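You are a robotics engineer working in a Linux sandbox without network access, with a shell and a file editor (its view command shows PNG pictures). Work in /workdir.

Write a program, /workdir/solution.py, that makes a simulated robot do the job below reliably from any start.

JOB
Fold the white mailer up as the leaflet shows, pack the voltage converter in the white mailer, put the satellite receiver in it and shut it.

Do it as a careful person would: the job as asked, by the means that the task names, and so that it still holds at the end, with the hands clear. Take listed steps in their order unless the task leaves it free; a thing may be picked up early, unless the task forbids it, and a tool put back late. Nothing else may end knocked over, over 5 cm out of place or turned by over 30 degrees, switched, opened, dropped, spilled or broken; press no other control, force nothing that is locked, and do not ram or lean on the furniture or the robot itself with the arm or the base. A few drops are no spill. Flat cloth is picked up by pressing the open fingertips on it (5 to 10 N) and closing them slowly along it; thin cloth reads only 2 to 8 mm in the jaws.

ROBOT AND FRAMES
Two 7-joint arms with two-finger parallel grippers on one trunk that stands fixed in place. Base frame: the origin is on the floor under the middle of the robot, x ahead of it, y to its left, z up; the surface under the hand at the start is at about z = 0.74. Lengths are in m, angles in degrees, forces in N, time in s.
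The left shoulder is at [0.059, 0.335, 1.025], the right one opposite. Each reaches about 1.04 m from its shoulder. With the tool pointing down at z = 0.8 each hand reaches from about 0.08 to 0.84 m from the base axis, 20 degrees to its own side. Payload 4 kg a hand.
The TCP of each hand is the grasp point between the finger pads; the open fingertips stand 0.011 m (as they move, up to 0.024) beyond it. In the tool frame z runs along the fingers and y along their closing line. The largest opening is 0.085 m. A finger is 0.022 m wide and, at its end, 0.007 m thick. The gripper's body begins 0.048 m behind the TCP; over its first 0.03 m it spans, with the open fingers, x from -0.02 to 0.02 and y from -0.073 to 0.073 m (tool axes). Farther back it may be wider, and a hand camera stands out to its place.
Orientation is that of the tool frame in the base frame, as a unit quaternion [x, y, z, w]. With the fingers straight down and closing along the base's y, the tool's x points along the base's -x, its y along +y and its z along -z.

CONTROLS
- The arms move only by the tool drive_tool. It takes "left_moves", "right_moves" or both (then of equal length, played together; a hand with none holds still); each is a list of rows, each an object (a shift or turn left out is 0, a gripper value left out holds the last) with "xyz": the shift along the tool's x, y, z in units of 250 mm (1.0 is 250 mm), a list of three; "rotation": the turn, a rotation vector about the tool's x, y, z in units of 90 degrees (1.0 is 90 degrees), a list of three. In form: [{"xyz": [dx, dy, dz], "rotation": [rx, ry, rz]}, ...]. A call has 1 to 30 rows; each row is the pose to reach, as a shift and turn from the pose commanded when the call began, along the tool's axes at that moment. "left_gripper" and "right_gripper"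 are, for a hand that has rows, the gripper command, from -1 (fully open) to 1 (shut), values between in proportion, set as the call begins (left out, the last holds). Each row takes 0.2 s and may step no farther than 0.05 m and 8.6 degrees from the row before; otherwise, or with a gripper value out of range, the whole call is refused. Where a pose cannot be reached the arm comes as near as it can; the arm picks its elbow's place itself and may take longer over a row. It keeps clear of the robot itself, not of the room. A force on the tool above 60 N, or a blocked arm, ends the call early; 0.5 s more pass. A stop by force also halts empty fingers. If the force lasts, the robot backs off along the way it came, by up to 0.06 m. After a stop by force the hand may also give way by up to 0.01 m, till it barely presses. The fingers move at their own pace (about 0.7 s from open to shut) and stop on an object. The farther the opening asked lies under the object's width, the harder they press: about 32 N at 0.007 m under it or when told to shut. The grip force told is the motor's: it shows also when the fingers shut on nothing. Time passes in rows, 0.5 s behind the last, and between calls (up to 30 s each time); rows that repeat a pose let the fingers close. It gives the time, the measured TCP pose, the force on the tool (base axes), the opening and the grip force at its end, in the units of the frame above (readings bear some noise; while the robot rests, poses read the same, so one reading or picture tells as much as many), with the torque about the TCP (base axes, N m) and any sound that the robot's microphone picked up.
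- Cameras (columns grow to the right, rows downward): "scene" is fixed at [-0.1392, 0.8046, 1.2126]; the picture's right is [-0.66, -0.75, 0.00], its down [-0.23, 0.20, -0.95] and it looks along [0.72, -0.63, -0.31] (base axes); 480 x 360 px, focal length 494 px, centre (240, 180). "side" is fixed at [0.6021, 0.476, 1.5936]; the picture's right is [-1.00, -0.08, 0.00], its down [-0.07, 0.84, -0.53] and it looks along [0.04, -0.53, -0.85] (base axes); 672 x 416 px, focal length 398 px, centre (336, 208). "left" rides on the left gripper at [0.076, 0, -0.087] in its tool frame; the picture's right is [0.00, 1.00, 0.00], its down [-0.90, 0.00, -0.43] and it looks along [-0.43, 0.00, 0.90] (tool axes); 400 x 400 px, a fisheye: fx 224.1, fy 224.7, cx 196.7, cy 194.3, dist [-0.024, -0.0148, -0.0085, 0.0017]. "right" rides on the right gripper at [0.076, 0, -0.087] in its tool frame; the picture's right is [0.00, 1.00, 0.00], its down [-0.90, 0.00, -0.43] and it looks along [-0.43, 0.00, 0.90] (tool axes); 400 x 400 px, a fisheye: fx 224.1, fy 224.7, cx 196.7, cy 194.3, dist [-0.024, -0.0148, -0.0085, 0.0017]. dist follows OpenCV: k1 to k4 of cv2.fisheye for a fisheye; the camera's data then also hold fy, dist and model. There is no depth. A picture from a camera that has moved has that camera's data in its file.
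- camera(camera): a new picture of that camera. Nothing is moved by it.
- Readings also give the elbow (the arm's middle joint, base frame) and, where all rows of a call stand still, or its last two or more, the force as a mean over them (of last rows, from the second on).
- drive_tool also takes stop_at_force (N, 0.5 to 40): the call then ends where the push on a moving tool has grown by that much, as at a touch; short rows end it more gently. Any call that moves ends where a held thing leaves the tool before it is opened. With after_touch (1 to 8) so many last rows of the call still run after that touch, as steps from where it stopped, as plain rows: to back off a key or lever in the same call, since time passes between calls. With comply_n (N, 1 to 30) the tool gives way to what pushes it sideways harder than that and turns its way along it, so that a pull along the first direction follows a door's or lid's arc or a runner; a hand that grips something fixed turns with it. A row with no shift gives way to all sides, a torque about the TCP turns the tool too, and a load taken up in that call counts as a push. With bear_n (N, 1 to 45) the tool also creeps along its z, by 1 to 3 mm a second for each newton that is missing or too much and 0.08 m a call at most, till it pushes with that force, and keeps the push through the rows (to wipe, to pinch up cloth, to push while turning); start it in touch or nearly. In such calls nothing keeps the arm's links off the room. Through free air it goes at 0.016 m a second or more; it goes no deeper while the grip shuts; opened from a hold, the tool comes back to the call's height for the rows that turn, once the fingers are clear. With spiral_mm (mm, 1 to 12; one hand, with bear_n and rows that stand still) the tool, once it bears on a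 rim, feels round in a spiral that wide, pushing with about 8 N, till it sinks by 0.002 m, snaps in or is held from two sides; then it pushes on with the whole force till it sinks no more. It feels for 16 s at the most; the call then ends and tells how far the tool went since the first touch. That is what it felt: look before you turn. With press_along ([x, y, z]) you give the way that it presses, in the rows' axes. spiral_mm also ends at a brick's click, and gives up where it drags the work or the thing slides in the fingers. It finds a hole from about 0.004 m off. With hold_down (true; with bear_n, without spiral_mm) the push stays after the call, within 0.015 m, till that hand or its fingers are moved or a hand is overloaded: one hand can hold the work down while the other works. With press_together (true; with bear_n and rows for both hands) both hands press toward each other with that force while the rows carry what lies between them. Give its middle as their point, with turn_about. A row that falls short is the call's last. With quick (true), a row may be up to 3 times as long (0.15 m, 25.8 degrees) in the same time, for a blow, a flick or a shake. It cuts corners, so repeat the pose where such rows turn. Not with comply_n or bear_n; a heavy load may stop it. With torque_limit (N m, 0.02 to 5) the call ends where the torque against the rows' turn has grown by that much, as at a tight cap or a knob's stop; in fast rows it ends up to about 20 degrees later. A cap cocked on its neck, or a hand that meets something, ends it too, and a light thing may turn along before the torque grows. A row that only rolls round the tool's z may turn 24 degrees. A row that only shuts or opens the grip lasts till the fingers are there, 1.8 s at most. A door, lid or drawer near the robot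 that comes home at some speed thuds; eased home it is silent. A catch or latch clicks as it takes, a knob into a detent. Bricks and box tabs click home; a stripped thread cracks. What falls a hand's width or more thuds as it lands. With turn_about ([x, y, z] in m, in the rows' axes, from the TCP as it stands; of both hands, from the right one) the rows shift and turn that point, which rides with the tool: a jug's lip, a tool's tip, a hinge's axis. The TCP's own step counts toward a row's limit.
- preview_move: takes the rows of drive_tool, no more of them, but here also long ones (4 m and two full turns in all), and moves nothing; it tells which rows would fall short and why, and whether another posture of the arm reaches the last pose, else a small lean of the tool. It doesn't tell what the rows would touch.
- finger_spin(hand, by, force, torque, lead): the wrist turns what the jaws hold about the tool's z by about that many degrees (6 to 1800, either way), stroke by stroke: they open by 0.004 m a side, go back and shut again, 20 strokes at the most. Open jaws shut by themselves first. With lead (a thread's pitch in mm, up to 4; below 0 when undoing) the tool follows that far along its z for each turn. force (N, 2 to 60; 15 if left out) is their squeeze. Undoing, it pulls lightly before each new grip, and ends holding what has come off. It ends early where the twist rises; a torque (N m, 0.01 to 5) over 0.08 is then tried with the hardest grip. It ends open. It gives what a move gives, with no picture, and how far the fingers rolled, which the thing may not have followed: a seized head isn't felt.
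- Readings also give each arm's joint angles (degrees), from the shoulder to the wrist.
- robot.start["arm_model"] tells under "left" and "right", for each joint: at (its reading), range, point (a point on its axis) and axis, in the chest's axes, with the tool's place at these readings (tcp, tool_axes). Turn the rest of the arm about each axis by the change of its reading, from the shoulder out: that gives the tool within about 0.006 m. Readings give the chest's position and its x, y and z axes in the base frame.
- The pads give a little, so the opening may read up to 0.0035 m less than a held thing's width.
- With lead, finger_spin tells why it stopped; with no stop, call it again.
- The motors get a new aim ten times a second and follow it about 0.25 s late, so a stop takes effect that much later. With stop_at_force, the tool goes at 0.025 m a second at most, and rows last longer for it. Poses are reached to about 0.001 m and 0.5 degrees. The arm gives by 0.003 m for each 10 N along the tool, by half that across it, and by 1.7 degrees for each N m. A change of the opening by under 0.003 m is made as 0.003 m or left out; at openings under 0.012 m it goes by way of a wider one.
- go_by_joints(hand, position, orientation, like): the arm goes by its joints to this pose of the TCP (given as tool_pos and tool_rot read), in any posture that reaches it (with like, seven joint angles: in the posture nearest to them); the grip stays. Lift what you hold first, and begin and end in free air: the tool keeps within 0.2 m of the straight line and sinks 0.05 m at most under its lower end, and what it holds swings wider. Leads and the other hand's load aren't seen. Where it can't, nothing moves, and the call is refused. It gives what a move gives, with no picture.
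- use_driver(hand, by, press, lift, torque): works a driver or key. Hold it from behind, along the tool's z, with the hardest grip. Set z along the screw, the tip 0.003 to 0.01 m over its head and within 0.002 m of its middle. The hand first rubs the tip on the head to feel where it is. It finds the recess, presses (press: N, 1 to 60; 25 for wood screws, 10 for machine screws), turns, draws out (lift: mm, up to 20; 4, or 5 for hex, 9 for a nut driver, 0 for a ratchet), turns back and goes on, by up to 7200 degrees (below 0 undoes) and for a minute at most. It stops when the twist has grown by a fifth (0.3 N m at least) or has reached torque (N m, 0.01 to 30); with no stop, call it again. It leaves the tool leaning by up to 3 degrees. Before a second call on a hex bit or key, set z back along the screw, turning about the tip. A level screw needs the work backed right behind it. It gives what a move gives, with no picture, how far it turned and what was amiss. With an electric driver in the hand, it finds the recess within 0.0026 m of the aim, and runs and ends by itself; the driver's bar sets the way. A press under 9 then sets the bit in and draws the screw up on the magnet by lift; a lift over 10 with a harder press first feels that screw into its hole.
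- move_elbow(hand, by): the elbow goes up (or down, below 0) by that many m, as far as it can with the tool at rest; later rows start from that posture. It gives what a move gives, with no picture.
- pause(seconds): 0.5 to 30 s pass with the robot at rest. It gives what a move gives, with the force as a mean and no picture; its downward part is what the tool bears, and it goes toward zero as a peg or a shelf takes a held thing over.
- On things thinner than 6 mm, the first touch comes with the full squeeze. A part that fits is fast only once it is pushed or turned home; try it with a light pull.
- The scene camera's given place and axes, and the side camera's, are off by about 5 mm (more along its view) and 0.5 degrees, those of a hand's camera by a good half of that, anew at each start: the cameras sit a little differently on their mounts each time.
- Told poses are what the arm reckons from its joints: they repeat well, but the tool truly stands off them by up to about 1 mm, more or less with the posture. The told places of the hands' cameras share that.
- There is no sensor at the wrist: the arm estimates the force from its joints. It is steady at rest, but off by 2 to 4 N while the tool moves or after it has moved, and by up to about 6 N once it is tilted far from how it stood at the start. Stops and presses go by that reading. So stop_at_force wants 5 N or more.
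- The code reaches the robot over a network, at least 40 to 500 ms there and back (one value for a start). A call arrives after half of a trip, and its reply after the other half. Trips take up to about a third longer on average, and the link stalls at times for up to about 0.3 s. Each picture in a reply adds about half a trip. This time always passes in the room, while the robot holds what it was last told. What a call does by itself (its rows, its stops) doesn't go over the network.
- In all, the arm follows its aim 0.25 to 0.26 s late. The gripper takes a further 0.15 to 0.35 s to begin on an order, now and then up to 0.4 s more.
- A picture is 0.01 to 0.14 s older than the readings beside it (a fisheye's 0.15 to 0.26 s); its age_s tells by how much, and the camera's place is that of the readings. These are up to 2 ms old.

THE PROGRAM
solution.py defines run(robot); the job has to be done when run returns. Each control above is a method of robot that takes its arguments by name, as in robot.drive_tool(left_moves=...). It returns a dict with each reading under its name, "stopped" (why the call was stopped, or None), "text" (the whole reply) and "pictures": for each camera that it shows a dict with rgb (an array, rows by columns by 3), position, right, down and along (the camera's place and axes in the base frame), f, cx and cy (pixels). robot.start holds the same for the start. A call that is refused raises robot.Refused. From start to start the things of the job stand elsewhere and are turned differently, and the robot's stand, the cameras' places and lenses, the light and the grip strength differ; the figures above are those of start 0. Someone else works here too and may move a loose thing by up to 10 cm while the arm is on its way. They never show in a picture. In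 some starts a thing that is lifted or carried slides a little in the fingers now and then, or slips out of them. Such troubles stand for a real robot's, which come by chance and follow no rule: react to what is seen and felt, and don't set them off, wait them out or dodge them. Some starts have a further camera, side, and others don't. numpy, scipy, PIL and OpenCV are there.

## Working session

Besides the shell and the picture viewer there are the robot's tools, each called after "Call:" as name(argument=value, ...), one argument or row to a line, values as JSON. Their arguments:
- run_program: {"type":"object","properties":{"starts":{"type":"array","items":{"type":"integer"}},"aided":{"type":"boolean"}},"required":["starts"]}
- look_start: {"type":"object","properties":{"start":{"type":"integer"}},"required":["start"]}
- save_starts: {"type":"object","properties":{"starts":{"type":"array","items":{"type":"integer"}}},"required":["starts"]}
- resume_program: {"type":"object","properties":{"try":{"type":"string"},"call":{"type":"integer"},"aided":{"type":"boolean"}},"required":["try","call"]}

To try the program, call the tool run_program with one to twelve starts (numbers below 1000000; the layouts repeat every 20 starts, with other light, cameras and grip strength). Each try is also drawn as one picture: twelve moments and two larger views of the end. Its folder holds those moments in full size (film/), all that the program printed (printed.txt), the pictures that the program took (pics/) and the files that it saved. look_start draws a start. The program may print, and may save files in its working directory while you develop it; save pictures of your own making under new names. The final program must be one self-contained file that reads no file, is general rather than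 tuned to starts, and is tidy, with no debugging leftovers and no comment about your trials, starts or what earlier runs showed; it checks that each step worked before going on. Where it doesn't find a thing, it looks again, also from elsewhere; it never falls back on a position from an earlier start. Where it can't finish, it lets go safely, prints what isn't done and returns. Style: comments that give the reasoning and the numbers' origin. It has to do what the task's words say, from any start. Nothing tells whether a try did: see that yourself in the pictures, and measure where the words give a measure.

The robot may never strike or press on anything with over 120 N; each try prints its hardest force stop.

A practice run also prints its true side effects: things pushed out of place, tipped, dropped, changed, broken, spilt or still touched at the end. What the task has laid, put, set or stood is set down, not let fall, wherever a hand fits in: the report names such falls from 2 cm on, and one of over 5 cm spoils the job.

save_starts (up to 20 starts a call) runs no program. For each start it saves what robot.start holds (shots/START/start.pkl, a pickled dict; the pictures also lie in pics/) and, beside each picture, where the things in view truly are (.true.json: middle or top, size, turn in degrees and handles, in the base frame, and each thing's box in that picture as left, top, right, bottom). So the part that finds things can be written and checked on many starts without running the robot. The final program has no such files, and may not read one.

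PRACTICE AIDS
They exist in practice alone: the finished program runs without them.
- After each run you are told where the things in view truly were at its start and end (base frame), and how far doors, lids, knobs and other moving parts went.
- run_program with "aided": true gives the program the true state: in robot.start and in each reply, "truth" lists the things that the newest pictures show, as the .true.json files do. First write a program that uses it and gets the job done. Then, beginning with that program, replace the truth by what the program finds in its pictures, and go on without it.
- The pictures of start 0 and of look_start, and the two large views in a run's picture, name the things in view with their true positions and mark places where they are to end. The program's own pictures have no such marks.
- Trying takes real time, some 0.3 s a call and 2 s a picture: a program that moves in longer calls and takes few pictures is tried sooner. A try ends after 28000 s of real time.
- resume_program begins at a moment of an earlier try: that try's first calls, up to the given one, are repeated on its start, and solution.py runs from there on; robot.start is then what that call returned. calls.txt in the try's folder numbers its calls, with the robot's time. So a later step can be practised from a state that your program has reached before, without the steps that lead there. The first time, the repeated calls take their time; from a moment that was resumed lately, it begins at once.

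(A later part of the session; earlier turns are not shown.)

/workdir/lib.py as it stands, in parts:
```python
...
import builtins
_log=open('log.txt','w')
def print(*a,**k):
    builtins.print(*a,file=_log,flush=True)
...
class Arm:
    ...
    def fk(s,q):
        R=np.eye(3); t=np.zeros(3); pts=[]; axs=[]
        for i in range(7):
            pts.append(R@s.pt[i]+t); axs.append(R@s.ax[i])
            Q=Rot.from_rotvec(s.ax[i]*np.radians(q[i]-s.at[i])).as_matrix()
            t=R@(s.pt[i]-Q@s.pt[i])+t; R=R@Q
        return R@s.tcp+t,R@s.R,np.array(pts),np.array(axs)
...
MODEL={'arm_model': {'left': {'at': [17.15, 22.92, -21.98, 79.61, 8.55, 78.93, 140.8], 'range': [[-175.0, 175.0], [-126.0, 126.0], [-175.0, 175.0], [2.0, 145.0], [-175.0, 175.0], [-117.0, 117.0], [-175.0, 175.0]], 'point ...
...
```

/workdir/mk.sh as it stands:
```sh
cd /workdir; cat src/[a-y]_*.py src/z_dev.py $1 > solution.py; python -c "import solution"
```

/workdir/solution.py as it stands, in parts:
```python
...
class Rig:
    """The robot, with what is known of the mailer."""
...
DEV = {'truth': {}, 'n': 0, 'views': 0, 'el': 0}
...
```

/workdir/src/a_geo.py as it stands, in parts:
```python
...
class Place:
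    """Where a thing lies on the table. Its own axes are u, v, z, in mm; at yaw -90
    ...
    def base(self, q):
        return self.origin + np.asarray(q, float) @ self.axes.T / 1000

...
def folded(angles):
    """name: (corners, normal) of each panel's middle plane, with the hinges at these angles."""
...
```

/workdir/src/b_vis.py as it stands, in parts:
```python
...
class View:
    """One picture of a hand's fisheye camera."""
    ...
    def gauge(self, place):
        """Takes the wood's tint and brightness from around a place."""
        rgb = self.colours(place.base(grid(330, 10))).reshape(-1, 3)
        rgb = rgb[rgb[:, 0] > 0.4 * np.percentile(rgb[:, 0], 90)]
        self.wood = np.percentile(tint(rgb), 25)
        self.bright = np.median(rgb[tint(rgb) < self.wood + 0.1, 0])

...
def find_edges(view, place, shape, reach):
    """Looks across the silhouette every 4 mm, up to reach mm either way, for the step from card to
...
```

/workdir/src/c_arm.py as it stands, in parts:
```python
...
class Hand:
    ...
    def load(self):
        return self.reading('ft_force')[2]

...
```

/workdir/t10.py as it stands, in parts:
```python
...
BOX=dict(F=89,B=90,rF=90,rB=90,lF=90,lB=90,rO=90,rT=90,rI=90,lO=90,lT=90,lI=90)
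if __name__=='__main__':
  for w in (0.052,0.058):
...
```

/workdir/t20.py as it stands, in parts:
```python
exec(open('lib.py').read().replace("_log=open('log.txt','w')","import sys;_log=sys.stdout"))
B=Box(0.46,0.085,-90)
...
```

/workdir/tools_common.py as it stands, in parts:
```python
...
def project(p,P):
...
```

```bash
cd /workdir; cat runs/063_start4/log.txt | cut -c1-220
```

```text
  ELBOW [1] [0.1872, -0.43, 1.413]
  go_by_joints [1] 2.7 [-11.0, 3.0, -26.0, 110.0, 12.0, 41.0, 138.0] [-35.0, 23.0, -58.0, 93.0, 20.0, 75.0, 154.0] [0.1872, -0.43, 1.413]
  go_by_joints [2] 6.2 [-11.0, 3.0, -26.0, 110.0, 12.0, 41.0, 138.0] [21.0, 14.0, -24.0, 98.0, 32.0, 52.0, 101.0] [0.1529, -0.3012, 1.4342]
[4] 6s survey 560 d=(-5.4,-5.2,-0.4) 
[4] 6s goal 0.395 0.090 d=(-5.4,-5.2,-0.4) 
[6] 12s drag L(134.3,11.3,4.7) F(-0,-0,8) w0.0 o6 d=(-5.4,-5.3,-0.3) 
[6] 12s drag R(130.9,10.3,4.6) F(0,-2,6) w0.0 o8 d=(-5.4,-5.3,-0.3) 
[10] 16s look3 lr before d=(-3.8,-12.2,-3.0) after d=(-2.6,-2.9,-0.1) 
  (truth taken)
[19] 24s calibrated 0.37 0.07 [[5.63, -2.42, 0.87, -0.38, -0.34, 0.44], [0.97, -3.71, 0.62, -0.13, -0.12, -0.13]] d=(-0.5,-0.2,0.1) 
[23] 30s look10 r before d=(-0.6,-0.2,0.1) after d=(-0.6,-0.2,0.0) 
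[25] 38s hook lag=6.3 aimed=-7.0 R(30.5,-113.8,-0.3) F(-0,-11,1) w85.6 o45 d=(-0.4,0.1,0.2) 
[26] 41s hook16 lag=6.5 R(31.7,-110.9,13.8) F(1,-8,-2) w85.2 o45 d=(-0.1,1.2,0.7) FW=13
[28] 49s front fold R(29.3,-17.1,37.0) F(-2,-4,5) w85.2 o45 d=(0.1,1.4,0.7) FW=135
[32] 56s look12 lr before d=(0.1,1.1,0.7) after d=(0.4,-0.4,0.1) FW=68
[32] 56s goal 0.390 0.090 d=(0.4,-0.4,0.1) 
[36] 62s look13 r before d=(0.4,-0.4,0.1) after d=(0.1,-0.5,0.1) 
[39] 69s hook lag=4.4 aimed=-5.6 R(107.6,203.4,1.4) F(-0,9,-1) w85.2 o48 d=(0.1,-0.6,0.0) 
[40] 73s hook16 lag=3.9 R(107.5,202.2,17.0) F(1,6,0) w85.2 o47 d=(0.1,-0.6,0.0) BW=4 L=4 RLW=3
[42] 86s back fold R(114.0,30.6,134.5) F(-1,1,1) w85.2 o47 d=(0.1,-0.6,0.0) BW=95 L=8 RLW=6
[48] 102s back fold R(114.0,-58.5,76.3) F(-2,1,6) w85.2 o48 d=(0.0,-0.7,0.0) BW=42 L=13 RLW=9
[52] 108s look15 lr before d=(0.1,-0.8,0.1) after d=(0.1,-0.3,0.1) BW=67 L=1 RLW=2
[52] 108s goal 0.460 0.085 d=(0.1,-0.3,0.1) 
[54] 112s drag L(133.1,10.9,4.7) F(0,1,9) w0.0 o8 d=(-0.3,-0.1,0.0) 
[54] 112s drag R(131.7,10.8,4.5) F(-1,-2,8) w0.0 o9 d=(-0.3,-0.1,0.0) 
[58] 116s look17 lr before d=(-1.1,-12.1,-0.7) after d=(-0.1,-0.2,-0.0) 
[62] 122s look18 r before d=(-0.2,-0.2,-0.0) after d=(-0.5,-0.0,-0.1) BW=63
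  > [64] right hand out of reach, approached as far as the arm can: row 1 [-28.9, 62.2, -53.2, 116.0, 35.6, 17.0, 144.2] [-15.6, 43.1, -43.4, 116.9, 36.7, 5.2, 135.3]
  move_elbow [64] 125.4 [-29.0, 62.0, -53.0, 116.0, 36.0, 17.0, 144.0] [-16.0, 43.0, -43.0, 117.0, 37.0, 5.0, 135.0] [0.3319, -0.413, 1.3349]
[66] 133s ear top R(54.0,52.7,28.9) F(1,-2,1) w0.0 o43 d=(-0.5,0.0,-0.1) BW=54 RBE=168
[69] 142s ear top R(54.6,-51.3,29.6) F(1,0,3) w0.0 o43 d=(-0.3,0.0,-0.1) RBE=86 FW=57 RFE=170
[73] 147s look20 lr before d=(-0.5,0.0,-0.0) after d=(0.5,-0.3,0.2) RFE=87
[78] 154s look21 l before d=(0.4,-0.3,0.2) after d=(0.7,0.3,0.4) 
[81] 164s ear top L(53.6,52.4,29.9) F(1,-1,2) w0.0 o41 d=(0.3,0.5,0.3) LBE=167
[84] 174s ear top L(55.1,-50.8,30.1) F(-1,2,3) w0.0 o43 d=(-0.0,0.7,0.2) LBE=86 LFE=170
[88] 179s look23 lr before d=(0.2,0.4,0.3) after d=(-0.5,-0.5,0.1) LFE=87
[92] 184s look24 r before d=(-0.1,-0.3,0.1) after d=(-0.8,0.2,-0.1) 
[95] 192s hook lag=5.2 aimed=-6.6 R(217.6,0.4,-0.7) F(8,-2,2) w61.6 o43 d=(-0.7,0.3,-0.1) 
[96] 195s hook16 lag=4.8 R(215.3,0.5,16.3) F(7,-1,1) w61.6 o43 d=(-0.8,0.2,-0.1) RIW=8 RWT=8
[98] 206s side over R(53.2,0.6,86.7) F(-1,-1,5) w60.4 o43 d=(-0.8,0.8,-0.2) RBE=110 ROW=102 RWT=29 RFE=111
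[101] 214s ears touch L(90.0,3.7,61.5) F(-3,-1,9) w87.6 o2 d=(-1.8,0.1,-0.2) BW=57 RBE=86 ROW=50 FW=62 RIW=1 RWT=13 RFE=87
[102] 215s ears L(90.0,0.5,59.9) F(2,-0,4) w60.7 o2 d=(-1.8,0.0,-0.2) BW=69 FW=70
[103] 217s ears L(90.2,0.5,56.8) F(0,1,3) w39.6 o2 d=(-1.8,0.0,-0.2) BW=77 FW=79
  STOP [104] stopped in row 4 (left hand): the held thing left the tool; the commanded pose is now the measured one [-1.4, -0.2, 6.3] [-1.7, 0.7, 1.8]
[105] 220s ears L(87.6,6.7,47.7) F(-1,-1,15) w20.4 o2 d=(-1.8,0.1,-0.3) BW=88 LBE=90 FW=92 LFE=90
[107] 228s rolled R(48.4,1.2,35.4) F(-1,-3,2) w51.2 o15 d=(-1.8,0.2,-0.2) RBE=89 ROW=89 RIW=32 RWT=98
[108] 229s squeeze R(61.5,0.2,27.0) F(-3,-3,2) w35.2 o15 d=(-1.7,0.3,-0.3) RIW=50
[109] 230s squeeze R(71.4,1.2,19.7) F(-5,-1,2) w24.4 o15 d=(-0.8,0.7,-0.2) RIW=63
[110] 232s squeeze R(79.2,1.3,19.7) F(-8,-2,9) w20.8 o14 d=(-0.3,0.7,-0.2) RIW=79 RWT=86
  STOP [111] stopped in row 4 (right hand): the held thing left the tool; the commanded pose is now the measured one [-1.0, 0.3, 5.6] [-1.3, 2.4, 0.3]
[112] 236s lean R(90.9,36.0,28.4) F(3,-7,12) w17.3 o7 d=(4.2,12.0,5.0) LBE=85 RIW=101 LFE=82 RWT=71 RFE=90
[113] 238s shut R(90.7,36.0,27.9) F(4,-7,11) w10.8 o8 d=(2.3,13.0,3.8) RIW=106 RWT=74
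  > [114] heard: click, click
[114] 240s press clicks=2 R(90.7,36.5,24.5) F(5,-10,27) w10.8 o8 d=(2.3,13.0,3.8) RIW=99 RWT=81
[115] 241s press clicks=2 R(90.5,36.8,21.8) F(6,-10,37) w10.8 o7 d=(2.3,13.0,3.8) 
[116] 242s press clicks=2 R(90.7,36.8,21.4) F(6,-11,42) w10.8 o7 d=(2.3,13.0,3.8) RIW=96 RWT=84
[117] 243s press clicks=2 R(90.7,36.8,21.0) F(6,-11,45) w10.8 o7 d=(2.3,13.0,3.8) 
[118] 245s eased clicks=2 R(90.6,35.1,21.8) F(1,-6,-0) w10.3 o8 d=(2.1,13.0,3.1) RIW=92 RWT=88
[120] 250s pinch R(90.3,-1.2,29.0) F(-0,-2,0) w9.6 o0 d=(0.0,19.0,0.0) 
[121] 251s pinch R(89.9,-0.8,28.9) F(2,-4,14) w9.6 o0 d=(-0.2,19.0,0.0) 
  OFF [122] left 4.6 mm 0.3 deg
[124] 254s look25 l before d=(-0.2,19.0,0.0) after d=(1.3,1.6,0.9) 
  (truth taken)
[126] 259s hook lag=5.3 aimed=-5.5 L(218.8,-0.2,-0.1) F(7,0,2) w61.2 o13 d=(-0.1,0.0,-0.0) 
[127] 263s hook16 lag=4.3 L(216.0,0.4,15.8) F(6,-0,1) w61.2 o12 d=(1.2,0.8,0.1) LWT=7 LIW=7
[129] 273s side over L(53.4,0.3,84.8) F(2,0,4) w60.4 o14 d=(1.2,1.0,-0.0) LOW=90 FW=90 LWT=51 LIW=14 LFE=90
[132] 285s rolled L(48.0,0.2,33.5) F(-2,-0,3) w50.4 o12 d=(1.0,1.0,-0.0) LBE=90 LWT=99 LIW=29
[133] 286s squeeze L(61.9,-0.9,25.2) F(-3,1,2) w35.5 o10 d=(0.5,1.0,-0.1) LIW=48
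[134] 288s squeeze L(74.0,0.5,19.2) F(-5,0,6) w24.4 o9 d=(-1.5,1.0,-0.1) LIW=63
[135] 289s squeeze L(80.3,0.4,19.4) F(-7,-2,15) w21.6 o9 d=(-1.5,1.0,-0.1) LWT=88 LIW=76
[136] 292s lean L(88.6,34.7,28.7) F(-1,-8,15) w17.3 o8 d=(-1.5,9.0,-3.7) LWT=75 LIW=97
[137] 294s shut L(89.7,34.4,27.5) F(1,-7,12) w10.3 o7 d=(-0.6,9.0,-3.2) LIW=103
  > [138] heard: click, click
[138] 296s press clicks=2 L(89.5,35.3,24.9) F(1,-10,32) w10.3 o7 d=(-0.7,9.2,-2.9) LWT=81 LIW=99
[139] 297s press clicks=2 L(89.5,36.0,22.9) F(0,-11,39) w10.3 o7 d=(-0.7,9.2,-2.9) 
[140] 298s press clicks=2 L(89.5,36.0,22.1) F(-0,-12,44) w10.3 o6 d=(-0.7,9.2,-2.9) LWT=89 LIW=91
[141] 300s eased clicks=2 L(89.5,34.7,22.0) F(-0,-6,2) w10.0 o7 d=(-0.5,9.0,-2.5) LWT=93 LIW=88
[147] 309s look27 lr before d=(0.9,0.0,-0.0) after d=(0.4,-15.8,0.1) 
  (truth taken)
  > [149] right hand out of reach, approached as far as the arm can: row 1 [3.4, 11.6, -14.9, 111.6, 8.3, 47.7, 127.9] [26.0, 0.8, 17.5, 116.2, 4.1, 43.3, 169.0]
  move_elbow [149] 313.2 [3.0, 12.0, -15.0, 112.0, 8.0, 48.0, 128.0] [26.0, 1.0, 18.0, 116.0, 4.0, 43.0, 169.0] [0.0691, -0.3321, 1.445]
[154] 320s gripped R(352.9,131.8,14.5) F(-1,-1,1) w52.0 o1 d=(0.0,0.0,0.0) 
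[158] 323s look31 l before d=(0.0,0.0,0.0) after d=(-2.5,-16.0,0.5) 
  (truth taken)
[159] 327s set R(-36.9,2.6,15.2) F(0,-0,0) w52.0 o2 d=(0.1,0.0,0.0) 
  > [163] right hand out of reach, approached as far as the arm can: row 1 [3.4, 11.6, -14.9, 111.6, 8.3, 47.7, 127.9] [27.0, 0.8, 18.5, 116.1, 4.0, 43.7, 169.1]
  move_elbow [163] 334.3 [3.0, 12.0, -15.0, 112.0, 8.0, 48.0, 128.0] [27.0, 1.0, 18.0, 116.0, 4.0, 44.0, 169.0] [0.0697, -0.331, 1.445]
[168] 340s gripped R(395.2,47.7,14.9) F(-0,-0,0) w48.0 o1 d=(0.0,0.0,0.0) 
  OFF [170] right 2.3 mm 0.3 deg
[173] 343s look35 l before d=(0.0,0.0,0.0) after d=(-2.6,-16.0,0.5) 
  (truth taken)
  > [174] right hand out of reach, approached as far as the arm can: row 10 (row 10: the arm would meet the other arm; short by 0.013 m and 0.0 degrees) [3.4, 11.6, -14.9, 111.6, 8.3, 47.7, 127.9] [24.3, 67.8, -69.9, 74.
[174] 350s set R(24.7,-3.0,72.5) F(0,-1,2) w48.0 o2 d=(0.1,-0.0,0.0) 
  MOVED [175] satellite receiver [0.464 0.06  0.816] -> [0.464, 0.058, 0.752] 179.0 hands [0.4442, 0.2345, 0.9626] [0.4599, 0.0645, 0.8332]
  OFF [177] right 61.0 mm 0.5 deg
[180] 356s look37 lr before d=(0.0,0.0,0.0) after d=(1.0,-16.0,0.1) 
  (truth taken)
[183] 362s pinch R(91.2,-11.1,42.3) F(1,-2,0) w9.6 o2 d=(1.1,-0.9,0.4) 
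[184] 363s pinch R(90.8,-11.0,42.2) F(3,-3,11) w9.6 o2 d=(1.1,-0.6,0.3) 
[185] 363s look38 l before d=(1.1,-0.6,0.3) after d=(-3.5,-16.6,0.0) 
  (truth taken)
[188] 375s wing top L(43.5,48.3,108.8) F(-1,-4,1) w0.0 o10 d=(-0.7,0.6,-0.3) L=-6 LLW=172
[192] 383s pinch L(90.4,-9.6,41.1) F(-1,1,2) w9.6 o8 d=(-0.4,0.6,-0.3) L=-2 LLW=96
[193] 384s pinch L(90.2,-9.7,41.1) F(1,-2,18) w9.6 o9 d=(-0.4,0.6,-0.3) 
[197] 389s look39 r before d=(-0.3,0.5,-0.5) after d=(2.8,-16.1,-0.3) 
  (truth taken)
  > [198] right hand out of reach, approached as far as the arm can: row 1 [12.9, 33.0, -22.8, 130.2, 93.1, 23.2, 61.3] [22.5, 22.0, -22.2, 98.2, 18.1, 55.3, 97.7]
  move_elbow [198] 392.4 [13.0, 33.0, -23.0, 130.0, 93.0, 23.0, 61.0] [22.0, 22.0, -22.0, 98.0, 18.0, 55.0, 98.0] [0.2062, -0.2761, 1.4158]
  ELBOW [199] [0.2589, -0.4579, 1.373]
  STOP [200] stopped in row 2 (right hand): the arm was blocked (upper arm on something outside); the commanded pose is now the measured one [-1.4, 0.8, 3.3] [-1.1, 1.0, 1.9]
Traceback (most recent call last):
  File "solution.py", line 1077, in run
    try: _run(robot)
         ~~~~^^^^^^^
  File "solution.py", line 950, in run
    wing(right)
    ~~~~^^^^^^^
  File "solution.py", line 761, in wing
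    hand.plan(path[1:3], 30).plan(path[3:], 8).wait(4).go()
    ~~~~~~~~~~~~~~~~~~~~~~~~~~~~~~~~~~~~~~~~~~~~~~~~~~~~~^^
  File "solution.py", line 342, in go
    self.rig.play()
    ~~~~~~~~~~~~~^^
  File "solution.py", line 401, in play
    raise Upset(stopped)
<run_path>.Upset: stopped in row 2 (right hand): the arm was blocked (upper arm on something outside); the commanded pose is now the measured one

[200] 395s END d=(1.3,1.1,0.2) 
```

```bash
cd /workdir; cat runs/063_start13/log.txt | cut -c1-200 | grep -v -E "hook|ears|squeeze|press clicks"; ls runs/063_start13
```

```text
  ELBOW [1] [0.278, -0.4781, 1.353]
  go_by_joints [1] 2.6 [-11.0, 3.0, -26.0, 110.0, 12.0, 41.0, 138.0] [-32.0, 40.0, -62.0, 82.0, 35.0, 79.0, 149.0] [0.278, -0.4781, 1.353]
  go_by_joints [2] 6.0 [-11.0, 3.0, -26.0, 110.0, 12.0, 41.0, 138.0] [21.0, 14.0, -23.0, 98.0, 31.0, 52.0, 102.0] [0.153, -0.3001, 1.4339]
[4] 6s survey 708 d=(4.5,-6.2,0.1) 
[4] 6s goal 0.405 0.070 d=(4.5,-6.2,0.1) 
[6] 12s drag L(132.0,9.9,4.2) F(-1,-1,7) w0.0 o4 d=(4.5,-6.2,0.1) 
[6] 12s drag R(133.3,11.5,4.5) F(0,-1,3) w0.0 o7 d=(4.5,-6.2,0.1) 
[10] 16s look3 lr before d=(4.2,-11.3,1.4) after d=(1.3,-1.8,0.2) 
  (truth taken)
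[19] 26s calibrated 0.38 0.54 [[-2.12, -2.7, -7.38, 0.05, 0.21, -0.07], [1.5, -1.35, -6.95, 0.1, 0.28, -0.12]] d=(0.8,0.6,-0.2) 
[24] 35s look10 r before d=(0.8,0.8,-0.1) after d=(0.3,1.2,-0.2) 
[30] 56s front fold R(29.3,-16.7,36.6) F(2,-3,1) w85.3 o46 d=(1.2,2.6,0.4) FW=134
[34] 63s look12 lr before d=(0.6,2.2,0.4) after d=(0.9,0.4,-0.2) FW=69
[34] 63s goal 0.400 0.075 d=(0.9,0.4,-0.2) 
[38] 70s look13 r before d=(1.0,0.5,-0.2) after d=(1.0,0.4,-0.1) 
[43] 93s back fold R(114.4,30.5,134.3) F(1,1,-1) w85.3 o47 d=(1.1,0.5,-0.3) L=8 BW=95 RLW=6
[49] 110s back fold R(113.9,-57.8,76.3) F(1,3,1) w85.3 o49 d=(0.9,0.5,-0.1) L=13 BW=41 LBE=-3 RLW=9
[53] 118s look15 lr before d=(1.0,0.1,-0.0) after d=(0.8,0.7,0.0) L=1 BW=68 RLW=2
[53] 118s goal 0.460 0.085 d=(0.8,0.7,0.0) 
[55] 123s drag L(132.7,10.6,4.4) F(1,-2,5) w0.0 o4 d=(1.1,0.7,-0.0) 
[55] 123s drag R(131.7,10.9,4.6) F(-1,-1,4) w0.0 o5 d=(1.1,0.7,-0.0) 
[59] 128s look17 lr before d=(4.0,-11.0,0.4) after d=(0.9,1.0,-0.0) 
[64] 136s look18 r before d=(1.1,1.0,-0.1) after d=(-0.4,1.8,-0.3) BW=64
  > [66] right hand out of reach, approached as far as the arm can: row 1 [-26.5, 59.9, -49.4, 117.0, 25.4, 13.3, 152.3] [-15.6, 43.0, -41.8, 116.3, 12.0, 5.2, 161.8]
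  move_elbow [66] 140.6 [-26.0, 60.0, -49.0, 117.0, 25.0, 13.0, 152.0] [-16.0, 43.0, -42.0, 116.0, 12.0, 5.0, 162.0] [0.3308, -0.4131, 1.3361]
[68] 149s ear top R(54.2,52.8,29.0) F(0,-1,0) w0.0 o46 d=(-0.3,1.9,-0.3) BW=54 RBE=166
[71] 160s ear top R(55.1,-50.7,30.2) F(1,0,-1) w0.0 o46 d=(-0.1,2.0,-0.4) RBE=89 RFE=171 FW=58
[75] 165s look20 lr before d=(-0.4,1.9,-0.4) after d=(1.0,0.7,-0.1) RFE=89
[80] 173s look21 l before d=(0.9,0.8,-0.2) after d=(2.5,1.6,-0.0) 
  (truth taken)
[83] 184s ear top L(54.4,52.7,28.7) F(0,-1,-0) w0.0 o43 d=(-0.3,0.5,0.1) LBE=168
[86] 194s ear top L(55.5,-51.3,30.0) F(2,1,0) w0.0 o43 d=(-0.7,0.6,0.1) LBE=90 LFE=171
[90] 200s look23 lr before d=(-0.0,0.4,0.1) after d=(1.1,1.1,-0.1) LFE=88
[94] 206s look24 r before d=(1.1,1.1,-0.2) after d=(0.0,1.2,-0.3) 
[99] 228s side over R(52.6,0.6,85.7) F(1,1,3) w60.1 o41 d=(-0.0,1.3,-0.3) RBE=110 ROW=101 RIW=12 RWT=31 RFE=112
[107] 250s rolled R(47.9,0.8,35.0) F(1,0,1) w50.4 o8 d=(-3.3,1.4,-0.2) LBE=92 ROW=90 RIW=32 RWT=98
  STOP [111] stopped in row 4 (right hand): the held thing left the tool; the commanded pose is now the measured one [-2.7, -0.9, 3.9] [0.1, 0.8, -0.8]
[112] 259s lean R(89.0,36.5,30.1) F(3,-3,12) w17.6 o3 d=(3.1,12.7,4.6) LBE=85 RIW=97 RWT=74 LFE=82 FW=90
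[113] 262s shut R(89.4,36.5,29.0) F(3,-4,10) w9.7 o3 d=(-0.0,16.3,2.2) RIW=104
  > [115] heard: click, click
[116] 267s eased clicks=2 R(88.9,37.0,27.7) F(3,-3,10) w9.7 o3 d=(-0.6,17.3,1.5) RIW=96 RWT=84
[118] 273s pinch R(90.6,-0.8,30.6) F(1,-0,-0) w9.7 o-2 d=(0.4,19.5,0.2) 
[119] 275s pinch R(89.7,-0.4,30.1) F(3,-3,11) w9.7 o-2 d=(-0.1,20.6,-0.0) 
  OFF [120] left 5.1 mm 0.5 deg
[122] 278s look25 l before d=(-0.8,20.6,0.6) after d=(1.5,4.5,1.4) 
  (truth taken)
[128] 300s side over L(53.3,0.8,84.5) F(2,-1,3) w60.1 o14 d=(1.7,0.9,-0.6) LOW=90 LWT=51 LIW=14 LFE=90
[131] 312s rolled L(47.2,-0.1,33.7) F(-2,-1,3) w50.0 o9 d=(0.5,1.0,-0.5) LBE=90 LWT=99 LIW=27
  > [135] heard: click, click
[135] 320s lean L(90.3,37.2,23.9) F(1,-0,-2) w15.5 o9 d=(-1.0,1.0,-0.5) LWT=81 LIW=98
[136] 322s shut L(91.0,36.9,23.2) F(4,-0,-1) w9.7 o8 d=(-0.5,1.0,-0.5) 
[140] 328s eased clicks=2 L(90.5,37.2,22.1) F(3,-2,-1) w9.7 o6 d=(-0.3,1.0,-0.6) LWT=86 LIW=94
  OFF [144] left 2.2 mm 0.2 deg
  OFF [144] right 2.0 mm 0.3 deg
[147] 339s look27 lr before d=(1.1,-1.1,-0.5) after d=(0.7,-14.5,-0.1) 
  (truth taken)
  > [149] right hand out of reach, approached as far as the arm can: row 1 [21.7, 10.5, 5.8, 112.2, 2.6, 47.8, 131.1] [20.5, 1.1, 11.6, 115.6, 4.5, 43.8, 168.5]
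  move_elbow [149] 343.0 [22.0, 10.0, 6.0, 112.0, 3.0, 48.0, 131.0] [20.0, 1.0, 12.0, 116.0, 4.0, 44.0, 168.0] [0.071, -0.3321, 1.4449]
  ELBOW [153] [0.2931, -0.485, 1.3392]
[154] 353s gripped R(421.2,-144.3,15.8) F(0,-1,-0) w51.9 o-1 d=(0.3,-0.0,-0.0) 
[158] 357s look31 l before d=(0.0,0.0,0.0) after d=(-0.5,-14.4,0.3) 
  (truth taken)
[159] 362s set R(-36.4,2.9,15.8) F(0,-1,4) w51.9 o-2 d=(0.2,-0.0,-0.0) 
  STOP [162] stopped in row 6 (right hand): the arm was blocked (upper arm on something outside); the commanded pose is now the measured one [-1.2, 0.1, -0.9] [0.7, -0.1, -0.4]
  ELBOW [162] [0.2031, -0.4999, 1.382]
ecent call last):
  File "solution.py", line 1077, in run
    try: _run(robot)
         ~~~~^^^^^^^
  File "solution.py", line 935, in run
    pack(rig, 'satellite receiver', 36, -12)
    ~~~~^^^^^^^^^^^^^^^^^^^^^^^^^^^^^^^^^^^^
  File "solution.py", line 967, in pack
    hand.grip(85).fly(hand.at(370, 0, 250, fwd=20, place=SQUARE)).go()
    ~~~~~~~~~~~~~~~~~~~~~~~~~~~~~~~~~~~~~~~~~~~~~~~~~~~~~~~~~~~~~~~~^^
  File "solution.py", line 342, in go
    self.rig.play()
    ~~~~~~~~~~~~~^^
  File "solution.py", line 401, in play
    raise Upset(stopped)
<run_path>.Upset: stopped in row 6 (right hand): the arm was blocked (upper arm on something outside); the commanded pose is now the measured one

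[162] 370s END d=(0.3,-0.0,-0.0) 
calls.txt
film
film.png
log.txt
pics
printed.txt
solution.py
trace.pkl
view00.pkl
view01.pkl
view02.pkl
view03.pkl
view04.pkl
view05.pkl
view06.pkl
view07.pkl
view08.pkl
view09.pkl
view10.pkl
view11.pkl
view12.pkl
view13.pkl
view14.pkl
view15.pkl
view16.pkl
view17.pkl
view18.pkl
view19.pkl
view20.pkl
view21.pkl
view22.pkl
view23.pkl
view24.pkl
view25.pkl
view26.pkl
view27.pkl
view28.pkl
view29.pkl
view30.pkl
view31.pkl
```

```bash
cd /workdir; cat > t21.py <<'EOF'
import sys,pickle
exec(open('lib.py').read().replace("_log=open('log.txt','w')","import sys;_log=sys.stdout"))
def tr(run):
    f=open(f'runs/{run}/trace.pkl','rb'); out=[]
    try:
        while 1: out.append(pickle.load(f))
    except EOFError: pass
    return out
def swivel(a,q):
    p,R,pts,axs=a.fk(np.array(q,float)); S,E,W=pts[1],pts[3],pts[5]
    n=(W-S)/np.linalg.norm(W-S); up=np.array([0,0,1.]); up=up-n*(up@n); up/=np.linalg.norm(up); out=np.cross(n,up)
    return np.degrees(np.arctan2((E-S)@out,(E-S)@up)),E,W
if __name__=='__main__':
  a=Arm(MODEL,'right'); last=None
  for t in tr(sys.argv[1]):
    q=np.array(t['q'][1])
    if last is None or np.abs(q-last).max()>12:
        s,E,W=swivel(a,q); builtins.print(t['n'],np.round(q).astype(int).tolist(),f'sw {s:.0f} Ey {E[1]:.2f} W',np.round(W,2)); last=q
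EOF
sed -i '1s/.*/import sys,pickle,builtins/' t21.py; python t21.py 063_start4
```

```text
1 [-35, 23, -58, 93, 20, 75, 154] sw 25 Ey -0.43 W [ 0.46 -0.29  1.34]
2 [21, 14, -24, 98, 32, 52, 101] sw 7 Ey -0.30 W [ 0.35 -0.08  1.32]
5 [32, 32, -13, 127, 37, 9, 104] sw 8 Ey -0.22 W [ 0.31 -0.11  1.09]
7 [16, 30, -30, 118, 32, 25, 112] sw 15 Ey -0.28 W [ 0.35 -0.1   1.15]
8 [24, 17, -28, 106, 19, 54, 89] sw 9 Ey -0.29 W [ 0.32 -0.06  1.27]
11 [86, 30, 63, 99, -28, 69, -8] sw -31 Ey -0.12 W [ 0.37 -0.04  1.27]
14 [31, 27, -6, 93, 3, 60, 49] sw 4 Ey -0.24 W [ 0.44 -0.06  1.24]
17 [30, 15, -24, 108, 18, 54, 104] sw 8 Ey -0.28 W [ 0.3  -0.05  1.27]
24 [71, 40, 17, 104, -13, 37, 39] sw -10 Ey -0.08 W [0.29 0.07 1.1 ]
28 [58, 45, 14, 92, -12, 43, 47] sw -9 Ey -0.08 W [0.39 0.06 1.1 ]
30 [30, 16, -25, 108, 18, 54, 83] sw 8 Ey -0.28 W [ 0.3  -0.05  1.27]
37 [28, 53, -6, 71, 3, 58, 35] sw 6 Ey -0.17 W [ 0.57 -0.02  1.1 ]
42 [34, 30, -14, 99, 6, 54, 38] sw 8 Ey -0.22 W [ 0.39 -0.02  1.2 ]
43 [27, 41, -11, 75, 6, 67, 50] sw 9 Ey -0.21 W [ 0.53 -0.03  1.21]
48 [44, 30, -12, 114, 6, 38, 28] sw 7 Ey -0.19 W [ 0.3  -0.02  1.14]
49 [28, 34, -13, 80, 6, 69, 46] sw 8 Ey -0.22 W [ 0.48 -0.03  1.25]
50 [27, 16, -27, 107, 19, 54, 84] sw 9 Ey -0.28 W [ 0.3  -0.05  1.27]
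53 [29, 34, -16, 122, 37, 12, 105] sw 10 Ey -0.22 W [ 0.33 -0.1   1.09]
55 [10, 36, -33, 108, 33, 30, 119] sw 20 Ey -0.30 W [ 0.41 -0.11  1.15]
56 [20, 22, -27, 99, 21, 56, 94] sw 12 Ey -0.28 W [ 0.38 -0.07  1.27]
63 [-17, 44, -46, 117, 49, 6, 124] sw 31 Ey -0.42 W [ 0.43 -0.24  1.1 ]
64 [-16, 43, -43, 117, 37, 5, 135] sw 29 Ey -0.41 W [ 0.43 -0.24  1.1 ]
65 [15, 47, -29, 95, 21, 31, 130] sw 22 Ey -0.25 W [ 0.47 -0.06  1.09]
67 [-2, 37, -38, 113, 21, 18, 135] sw 23 Ey -0.34 W [ 0.42 -0.16  1.13]
68 [21, 35, -31, 106, 17, 48, 119] sw 18 Ey -0.25 W [ 0.37 -0.04  1.15]
69 [34, 41, -21, 104, 30, 33, 106] sw 15 Ey -0.18 W [0.36 0.01 1.1 ]
71 [26, 20, -20, 100, 17, 55, 96] sw 8 Ey -0.27 W [ 0.37 -0.06  1.27]
74 [24, 48, -27, 92, 20, 38, 123] sw 20 Ey -0.21 W [ 0.45 -0.    1.1 ]
86 [26, 20, -20, 100, 17, 55, 95] sw 8 Ey -0.27 W [ 0.37 -0.06  1.27]
93 [4, 42, -35, 107, 32, 39, 123] sw 24 Ey -0.32 W [ 0.45 -0.13  1.11]
98 [10, 40, -40, 107, 30, 20, 117] sw 26 Ey -0.29 W [ 0.4  -0.08  1.13]
99 [4, 30, -41, 106, 27, 40, 122] sw 21 Ey -0.32 W [ 0.4  -0.11  1.2 ]
106 [12, 41, -33, 111, 32, 17, 117] sw 22 Ey -0.28 W [ 0.4 -0.1  1.1]
107 [32, 44, -20, 97, 32, 40, 109] sw 15 Ey -0.18 W [0.4  0.01 1.1 ]
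111 [51, 40, 8, 106, 12, 25, 123] sw -4 Ey -0.12 W [ 0.37 -0.01  1.09]
112 [95, 59, 52, 122, 13, -8, 97] sw -42 Ey 0.03 W [ 0.25 -0.01  1.01]
119 [46, 40, 2, 103, 11, 31, 126] sw -1 Ey -0.14 W [ 0.39 -0.01  1.1 ]
144 [64, 27, 14, 110, 21, 32, 111] sw -6 Ey -0.16 W [ 0.3  -0.    1.17]
145 [50, 20, 15, 99, 1, 54, 113] sw -5 Ey -0.22 W [ 0.39 -0.07  1.27]
148 [26, 1, 18, 116, 4, 43, 169] sw -0 Ey -0.33 W [ 0.35 -0.28  1.3 ]
151 [30, 40, 30, 86, -12, 55, 116] sw -19 Ey -0.20 W [ 0.57 -0.22  1.19]
153 [28, 49, 27, 91, -15, 42, 117] sw -19 Ey -0.19 W [ 0.57 -0.22  1.08]
156 [37, 22, 10, 118, 2, 30, 150] sw -4 Ey -0.24 W [ 0.37 -0.15  1.17]
159 [49, 48, 4, 92, -9, 25, 138] sw -2 Ey -0.10 W [0.41 0.05 1.07]
161 [51, 27, 12, 102, 2, 44, 138] sw -5 Ey -0.18 W [ 0.38 -0.03  1.2 ]
162 [27, 1, 19, 116, 4, 44, 170] sw -0 Ey -0.33 W [ 0.35 -0.29  1.3 ]
165 [32, 31, 33, 104, -10, 46, 119] sw -17 Ey -0.22 W [ 0.49 -0.26  1.19]
167 [28, 41, 27, 110, -16, 30, 122] sw -17 Ey -0.21 W [ 0.49 -0.26  1.08]
169 [32, 32, 32, 106, -11, 42, 120] sw -17 Ey -0.22 W [ 0.49 -0.26  1.17]
170 [38, 23, 12, 118, 0, 31, 152] sw -4 Ey -0.23 W [ 0.38 -0.15  1.17]
174 [24, 68, -70, 74, 72, 91, 88] sw 62 Ey -0.18 W [0.41 0.13 1.13]
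176 [0, 52, -87, 95, 62, 85, 86] sw 62 Ey -0.34 W [ 0.37 -0.03  1.26]
177 [-5, 44, -88, 90, 54, 88, 66] sw 57 Ey -0.37 W [ 0.38 -0.05  1.33]
181 [9, 53, -77, 108, 78, 76, 67] sw 55 Ey -0.29 W [ 0.3  -0.01  1.18]
196 [-7, 48, -85, 97, 58, 80, 64] sw 58 Ey -0.38 W [ 0.39 -0.07  1.27]
198 [22, 22, -22, 98, 18, 55, 98] sw 10 Ey -0.28 W [ 0.39 -0.07  1.27]
199 [-31, 35, -64, 117, 26, 28, 138] sw 35 Ey -0.46 W [ 0.4  -0.25  1.19]
```

```bash
cd /workdir; cat > vt.py <<'EOF'
import sys,pickle,glob,numpy as np,cv2
exec(''.join(open(f).read() for f in sorted(glob.glob('/workdir/src/[a-y]_*.py'))))
from tools_common import project
def lv(run,i):
    d=pickle.load(open(f'/workdir/runs/{run}/view{i:02d}.pkl','rb'))
    v=View(d['picture'],d['mount'],d['hand']); d['B']=Place(*d['box']); d['T']=d['true'] and Place(*d['true']); v.gauge(d['B']); return v,d
def pix(v,P):
    p=dict(v.picture); p.update(position=v.eye,right=v.axes[:,0],down=v.axes[:,1],along=v.axes[:,2]); return project(p,np.asarray(P))
def draw(v,place=None,angles=None,k=2,pts=None):
    im=cv2.resize(np.uint8(v.rgb),None,fx=k,fy=k,interpolation=cv2.INTER_CUBIC)
    if place:
        for n,(c,_) in folded(angles).items():
            for i in range(len(c)):
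                q=(pix(v,place.base(np.linspace(c[i-1],c[i],12)))+0.5)*k-0.5
                cv2.polylines(im,[np.int32(q*16)],False,(255,0,0),1,cv2.LINE_AA,4)
    if pts is not None:
        for q in (pix(v,pts)+0.5)*k-0.5: cv2.circle(im,tuple(np.int32(q)),2,(0,255,0),-1)
    return im
def sheet(ims,name,cols=3):
    while len(ims)%cols: ims.append(ims[0]*0)
    cv2.imwrite('/workdir/v/'+name,cv2.cvtColor(np.vstack([np.hstack(ims[i:i+cols]) for i in range(0,len(ims),cols)]),cv2.COLOR_RGB2BGR))
if __name__=='__main__':
    ims=[]
    for i in sys.argv[2:]:
        v,d=lv(sys.argv[1],int(i)); P=d['T'] or d['B']
        r=find_edges(v,P,folded(d['angles']),4)[0]
        ims.append(draw(v,P,d['angles'],1.5,v.eye+r@v.axes.T))
    sheet(ims,'a.png',min(3,len(ims)))
EOF
python vt.py 063_start4 20 24 25 26 27 39
```

```text
(no output)
```

View /workdir/v/a.png

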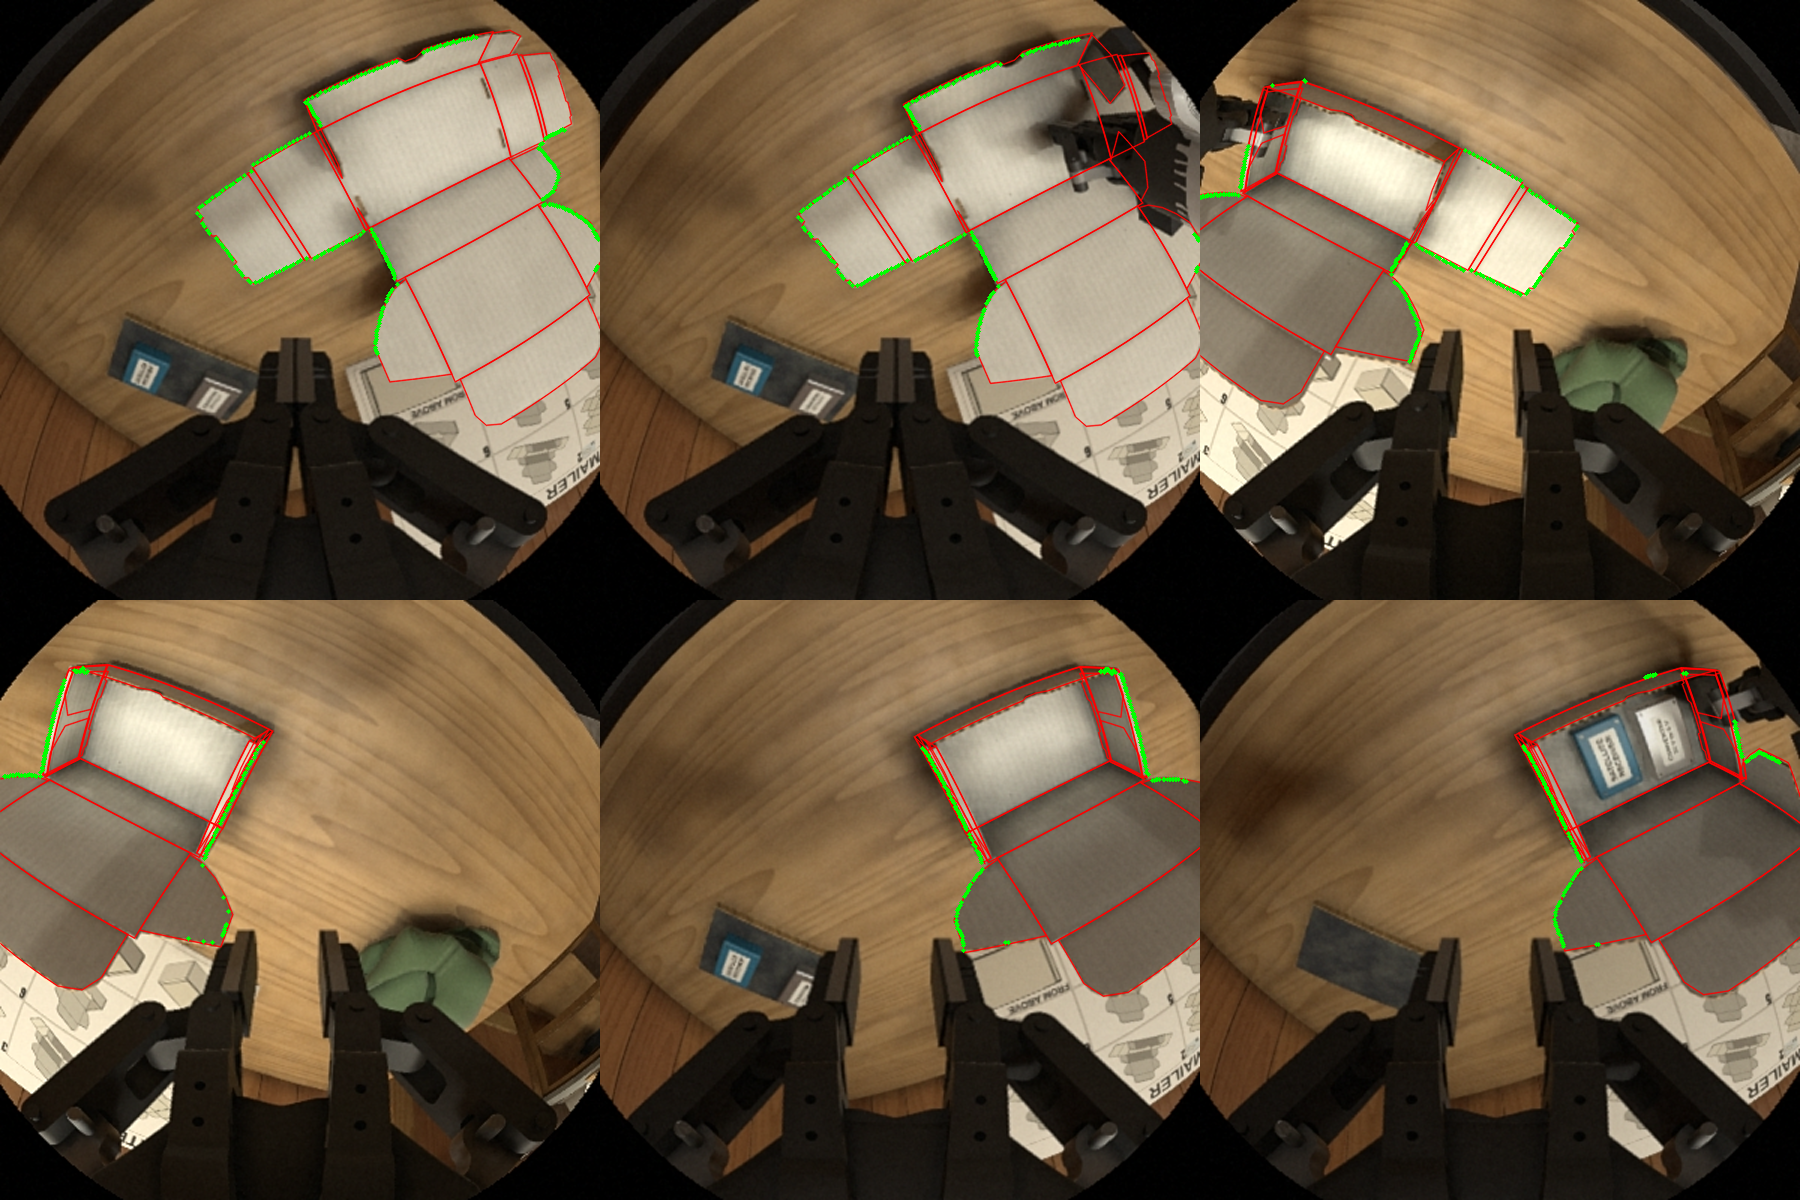

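```bash
cd /workdir; grep -E "squeeze|ears" runs/063_start13/log.txt | cut -c1-150; cat > rs.py <<'EOF'
# usage: python rs.py RUN N body.py  -> solution.py that resumes with the state after call N and runs body(rig)
import sys,pickle,subprocess,numpy as np
run,N,body=sys.argv[1],int(sys.argv[2]),sys.argv[3]
f=open(f'runs/{run}/trace.pkl','rb'); T=[]
try:
    while 1: T.append(pickle.load(f))
except EOFError: pass
t=next((t for t in T if t['n']>N),T[-1])
try: model=pickle.load(open(f'runs/{run}/model.pkl','rb'))
except Exception: model=pickle.load(open('shots/4/start.pkl','rb'))['arm_model']
s=f'''
def _run(robot):
    DEV['n']={N}
    robot.start.setdefault('arm_model',{model!r})
    rig=Rig(robot); rig.box=Place(*{tuple(map(float,t['box']))}); rig.angles={ {k:float(v) for k,v in t['angles'].items()} }
    for h,m,a in zip(rig.hands,{[m.tolist() for m in t['mounts']]},{[[a.tolist() for a in x] for x in t['aims']]}):
        rig.mounts[h]=np.array(m); h.aim=np.array(a[0]),np.array(a[1])
    body(rig)
'''
open('/tmp/extra.py','w').write(s+open(body).read()); subprocess.run(['./mk.sh','/tmp/extra.py'])
EOF
python - <<'EOF'
import pickle
d=pickle.load(open('/workdir/shots/4/start.pkl','rb')); print(d['arm_model']['right']); print([k for k in d])
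EOF
grep -n "class Arm" -A16 lib.py; sed -n 105,112p runs/063_start4/calls.txt | cut -c1-150
```

```text
[102] 237s ears touch L(90.2,4.0,61.3) F(1,-2,8) w86.8 o-2 d=(-3.4,1.4,-0.3) BW=57 RBE=89 ROW=50 RIW=3 RWT=14 RFE=89 FW=64
[103] 238s ears L(90.3,0.7,59.2) F(1,1,3) w60.3 o-2 d=(-3.4,1.5,-0.2) BW=71 FW=73
[104] 240s ears L(90.4,0.7,56.6) F(-0,-0,4) w39.2 o-2 d=(-3.4,1.5,-0.2) BW=78 FW=80
[105] 242s ears L(88.7,6.5,47.8) F(-0,0,9) w20.0 o-1 d=(-3.4,1.5,-0.2) BW=88 FW=92
[108] 252s squeeze R(61.4,0.9,25.7) F(-3,-0,-0) w35.6 o8 d=(-3.2,1.3,-0.3) RIW=52
[109] 253s squeeze R(72.6,1.0,20.0) F(-4,-1,2) w23.9 o10 d=(-0.1,1.3,-0.3) RIW=65
[110] 254s squeeze R(79.5,1.4,20.1) F(-3,-2,8) w20.0 o10 d=(0.2,1.6,-0.1) LBE=89 RIW=81 RWT=85
[132] 314s squeeze L(61.2,-0.1,25.4) F(-1,0,0) w35.1 o10 d=(0.1,0.7,-0.2) LIW=46
[133] 315s squeeze L(74.0,-0.3,17.6) F(-2,-1,2) w23.9 o12 d=(-0.9,0.2,-0.2) LWT=95 LIW=66
[134] 316s squeeze L(85.8,0.4,18.0) F(1,-2,9) w9.7 o10 d=(-0.5,1.0,-0.5) LWT=74 LIW=106
{'at': [-35.29, 23.34, -58.02, 92.8, 20.33, 75.22, 154.11], 'range': [[-175.0, 175.0], [-126.0, 126.0], [-175.0, 175.0], [2.0, 145.0], [-175.0, 175.0], [-117.0, 117.0], [-175.0, 175.0]], 'point': [[0.06, -0.33, -0.1284], [0.0569, -0.3344, 0.0], [0.1213, -0.3878, 0.1932], [0.1872, -0.4303, 0.3885], [0.3665, -0.3367, 0.3376], [0.4586, -0.2919, 0.3106], [0.4586, -0.2916, 0.1432]], 'axis': [[0.0, 0.0, 1.0], [0.5778, 0.8162, 0.0], [-0.3234, 0.2289, -0.9181], [-0.3296, 0.8823, 0.3361], [-0.8701, -0.422, 0.2545], [-0.4364, 0.8998, 0.0001], [-0.0005, -0.0003, 1.0]], 'slides': [False, False, False, False, False, False, False], 'tcp': [0.4586, -0.2916, 0.0011], 'tool_axes': [[-1.0, 0.0003, -0.0005], [0.0003, 1.0, 0.0003], [0.0005, 0.0003, -1.0]]}
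['stopped', 'text', 'time_s', 'left_tool_pos', 'left_tool_rot', 'left_ft_force', 'left_ft_torque', 'left_grip_width', 'left_grasp_force', 'left_joint angles', 'left_elbow', 'right_tool_pos', 'right_tool_rot', 'right_ft_force', 'right_ft_torque', 'right_grip_width', 'right_grasp_force', 'right_joint angles', 'right_elbow', 'chest position', 'chest axes', 'pictures', 'arm_model']
11:class Arms:
12-    def __init__(s,robot):
13-        s.r=robot; s.last=robot.start; s.cmd={}; s.n=0
14-        for h in HANDS: s.sync(h)
15-    def pose(s,h):
16-        return np.array(s.last[h+'_tool_pos']),Rot.from_quat(s.last[h+'_tool_rot']).as_matrix()
17-    def sync(s,h): s.cmd[h]=s.pose(h)
18-    def force(s,h): return np.array(s.last[h+'_ft_force'])
19-    def show(s,tag=''):
20-        L=s.last
21-        print(f"[{s.n}] {tag} t={L['time_s']} stop={L['stopped']}", *[f"\n     {h[0]} p={np.array(L[h+'_tool_pos'])} err={(np.array(L[h+'_tool_pos'])-s.cmd[h][0])*1000} F={L[h+'_ft_force']} w={L[h+'_grip_width']} q={L[h+'_joint angles']}" for h in HANDS])
22-        for l in L['text'].split('\n'):
23-            if not (l.startswith(('left_','right_','time_s','chest'))): print('     >',l)
24-    def path(s,paths,step=0.04,turn=8.0):
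25-        n=max(len(p) for p in paths.values())
26-        cur={h:s.cmd[h] for h in paths}; out={h:[] for h in paths}
27-        for i in range(n):
--
111:class Arm:
112-    def __init__(s,start,h):
113-        m=start['arm_model'][h]; s.at=np.array(m['at']); s.rng=np.array(m['range']); s.pt=np.array(m['point'])+start['chest position']
114-        s.ax=np.array([unit(a) for a in m['axis']]); s.tcp=np.array(m['tcp'])+start['chest position']; s.R=Rot.from_matrix(np.array(m['tool_axes']).T).as_matrix()
115-    def fk(s,q):
116-        R=np.eye(3); t=np.zeros(3); pts=[]; axs=[]
117-        for i in range(7):
118-            pts.append(R@s.pt[i]+t); axs.append(R@s.ax[i])
119-            Q=Rot.from_rotvec(s.ax[i]*np.radians(q[i]-s.at[i])).as_matrix()
120-            t=R@(s.pt[i]-Q@s.pt[i])+t; R=R@Q
121-        return R@s.tcp+t,R@s.R,np.array(pts),np.array(axs)
122-    def posture(s,p,R):
123-        q=np.array([0,35,-25,90,15,65,0.]); nom=q.copy()
124-        for k in range(25):
125-            p0,R0,pts,axs=s.fk(q)
126-            z=np.cross(R0[:,2],R[:,2]); J=np.r_[np.cross(axs,p0-pts).T,0.3*(np.eye(3)-np.outer(R0[:,2],R0[:,2]))@axs.T][:,:6]
127-            Ji=J.T@np.linalg.inv(J@J.T+1e-4*np.eye(6))
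105 220.0 s drive_tool
106 226.6 s drive_tool
107 227.8 s drive_tool
108 229.1 s drive_tool
109 230.3 s drive_tool
110 231.5 s drive_tool
111 234.4 s drive_tool
112 236.5 s drive_tool
```

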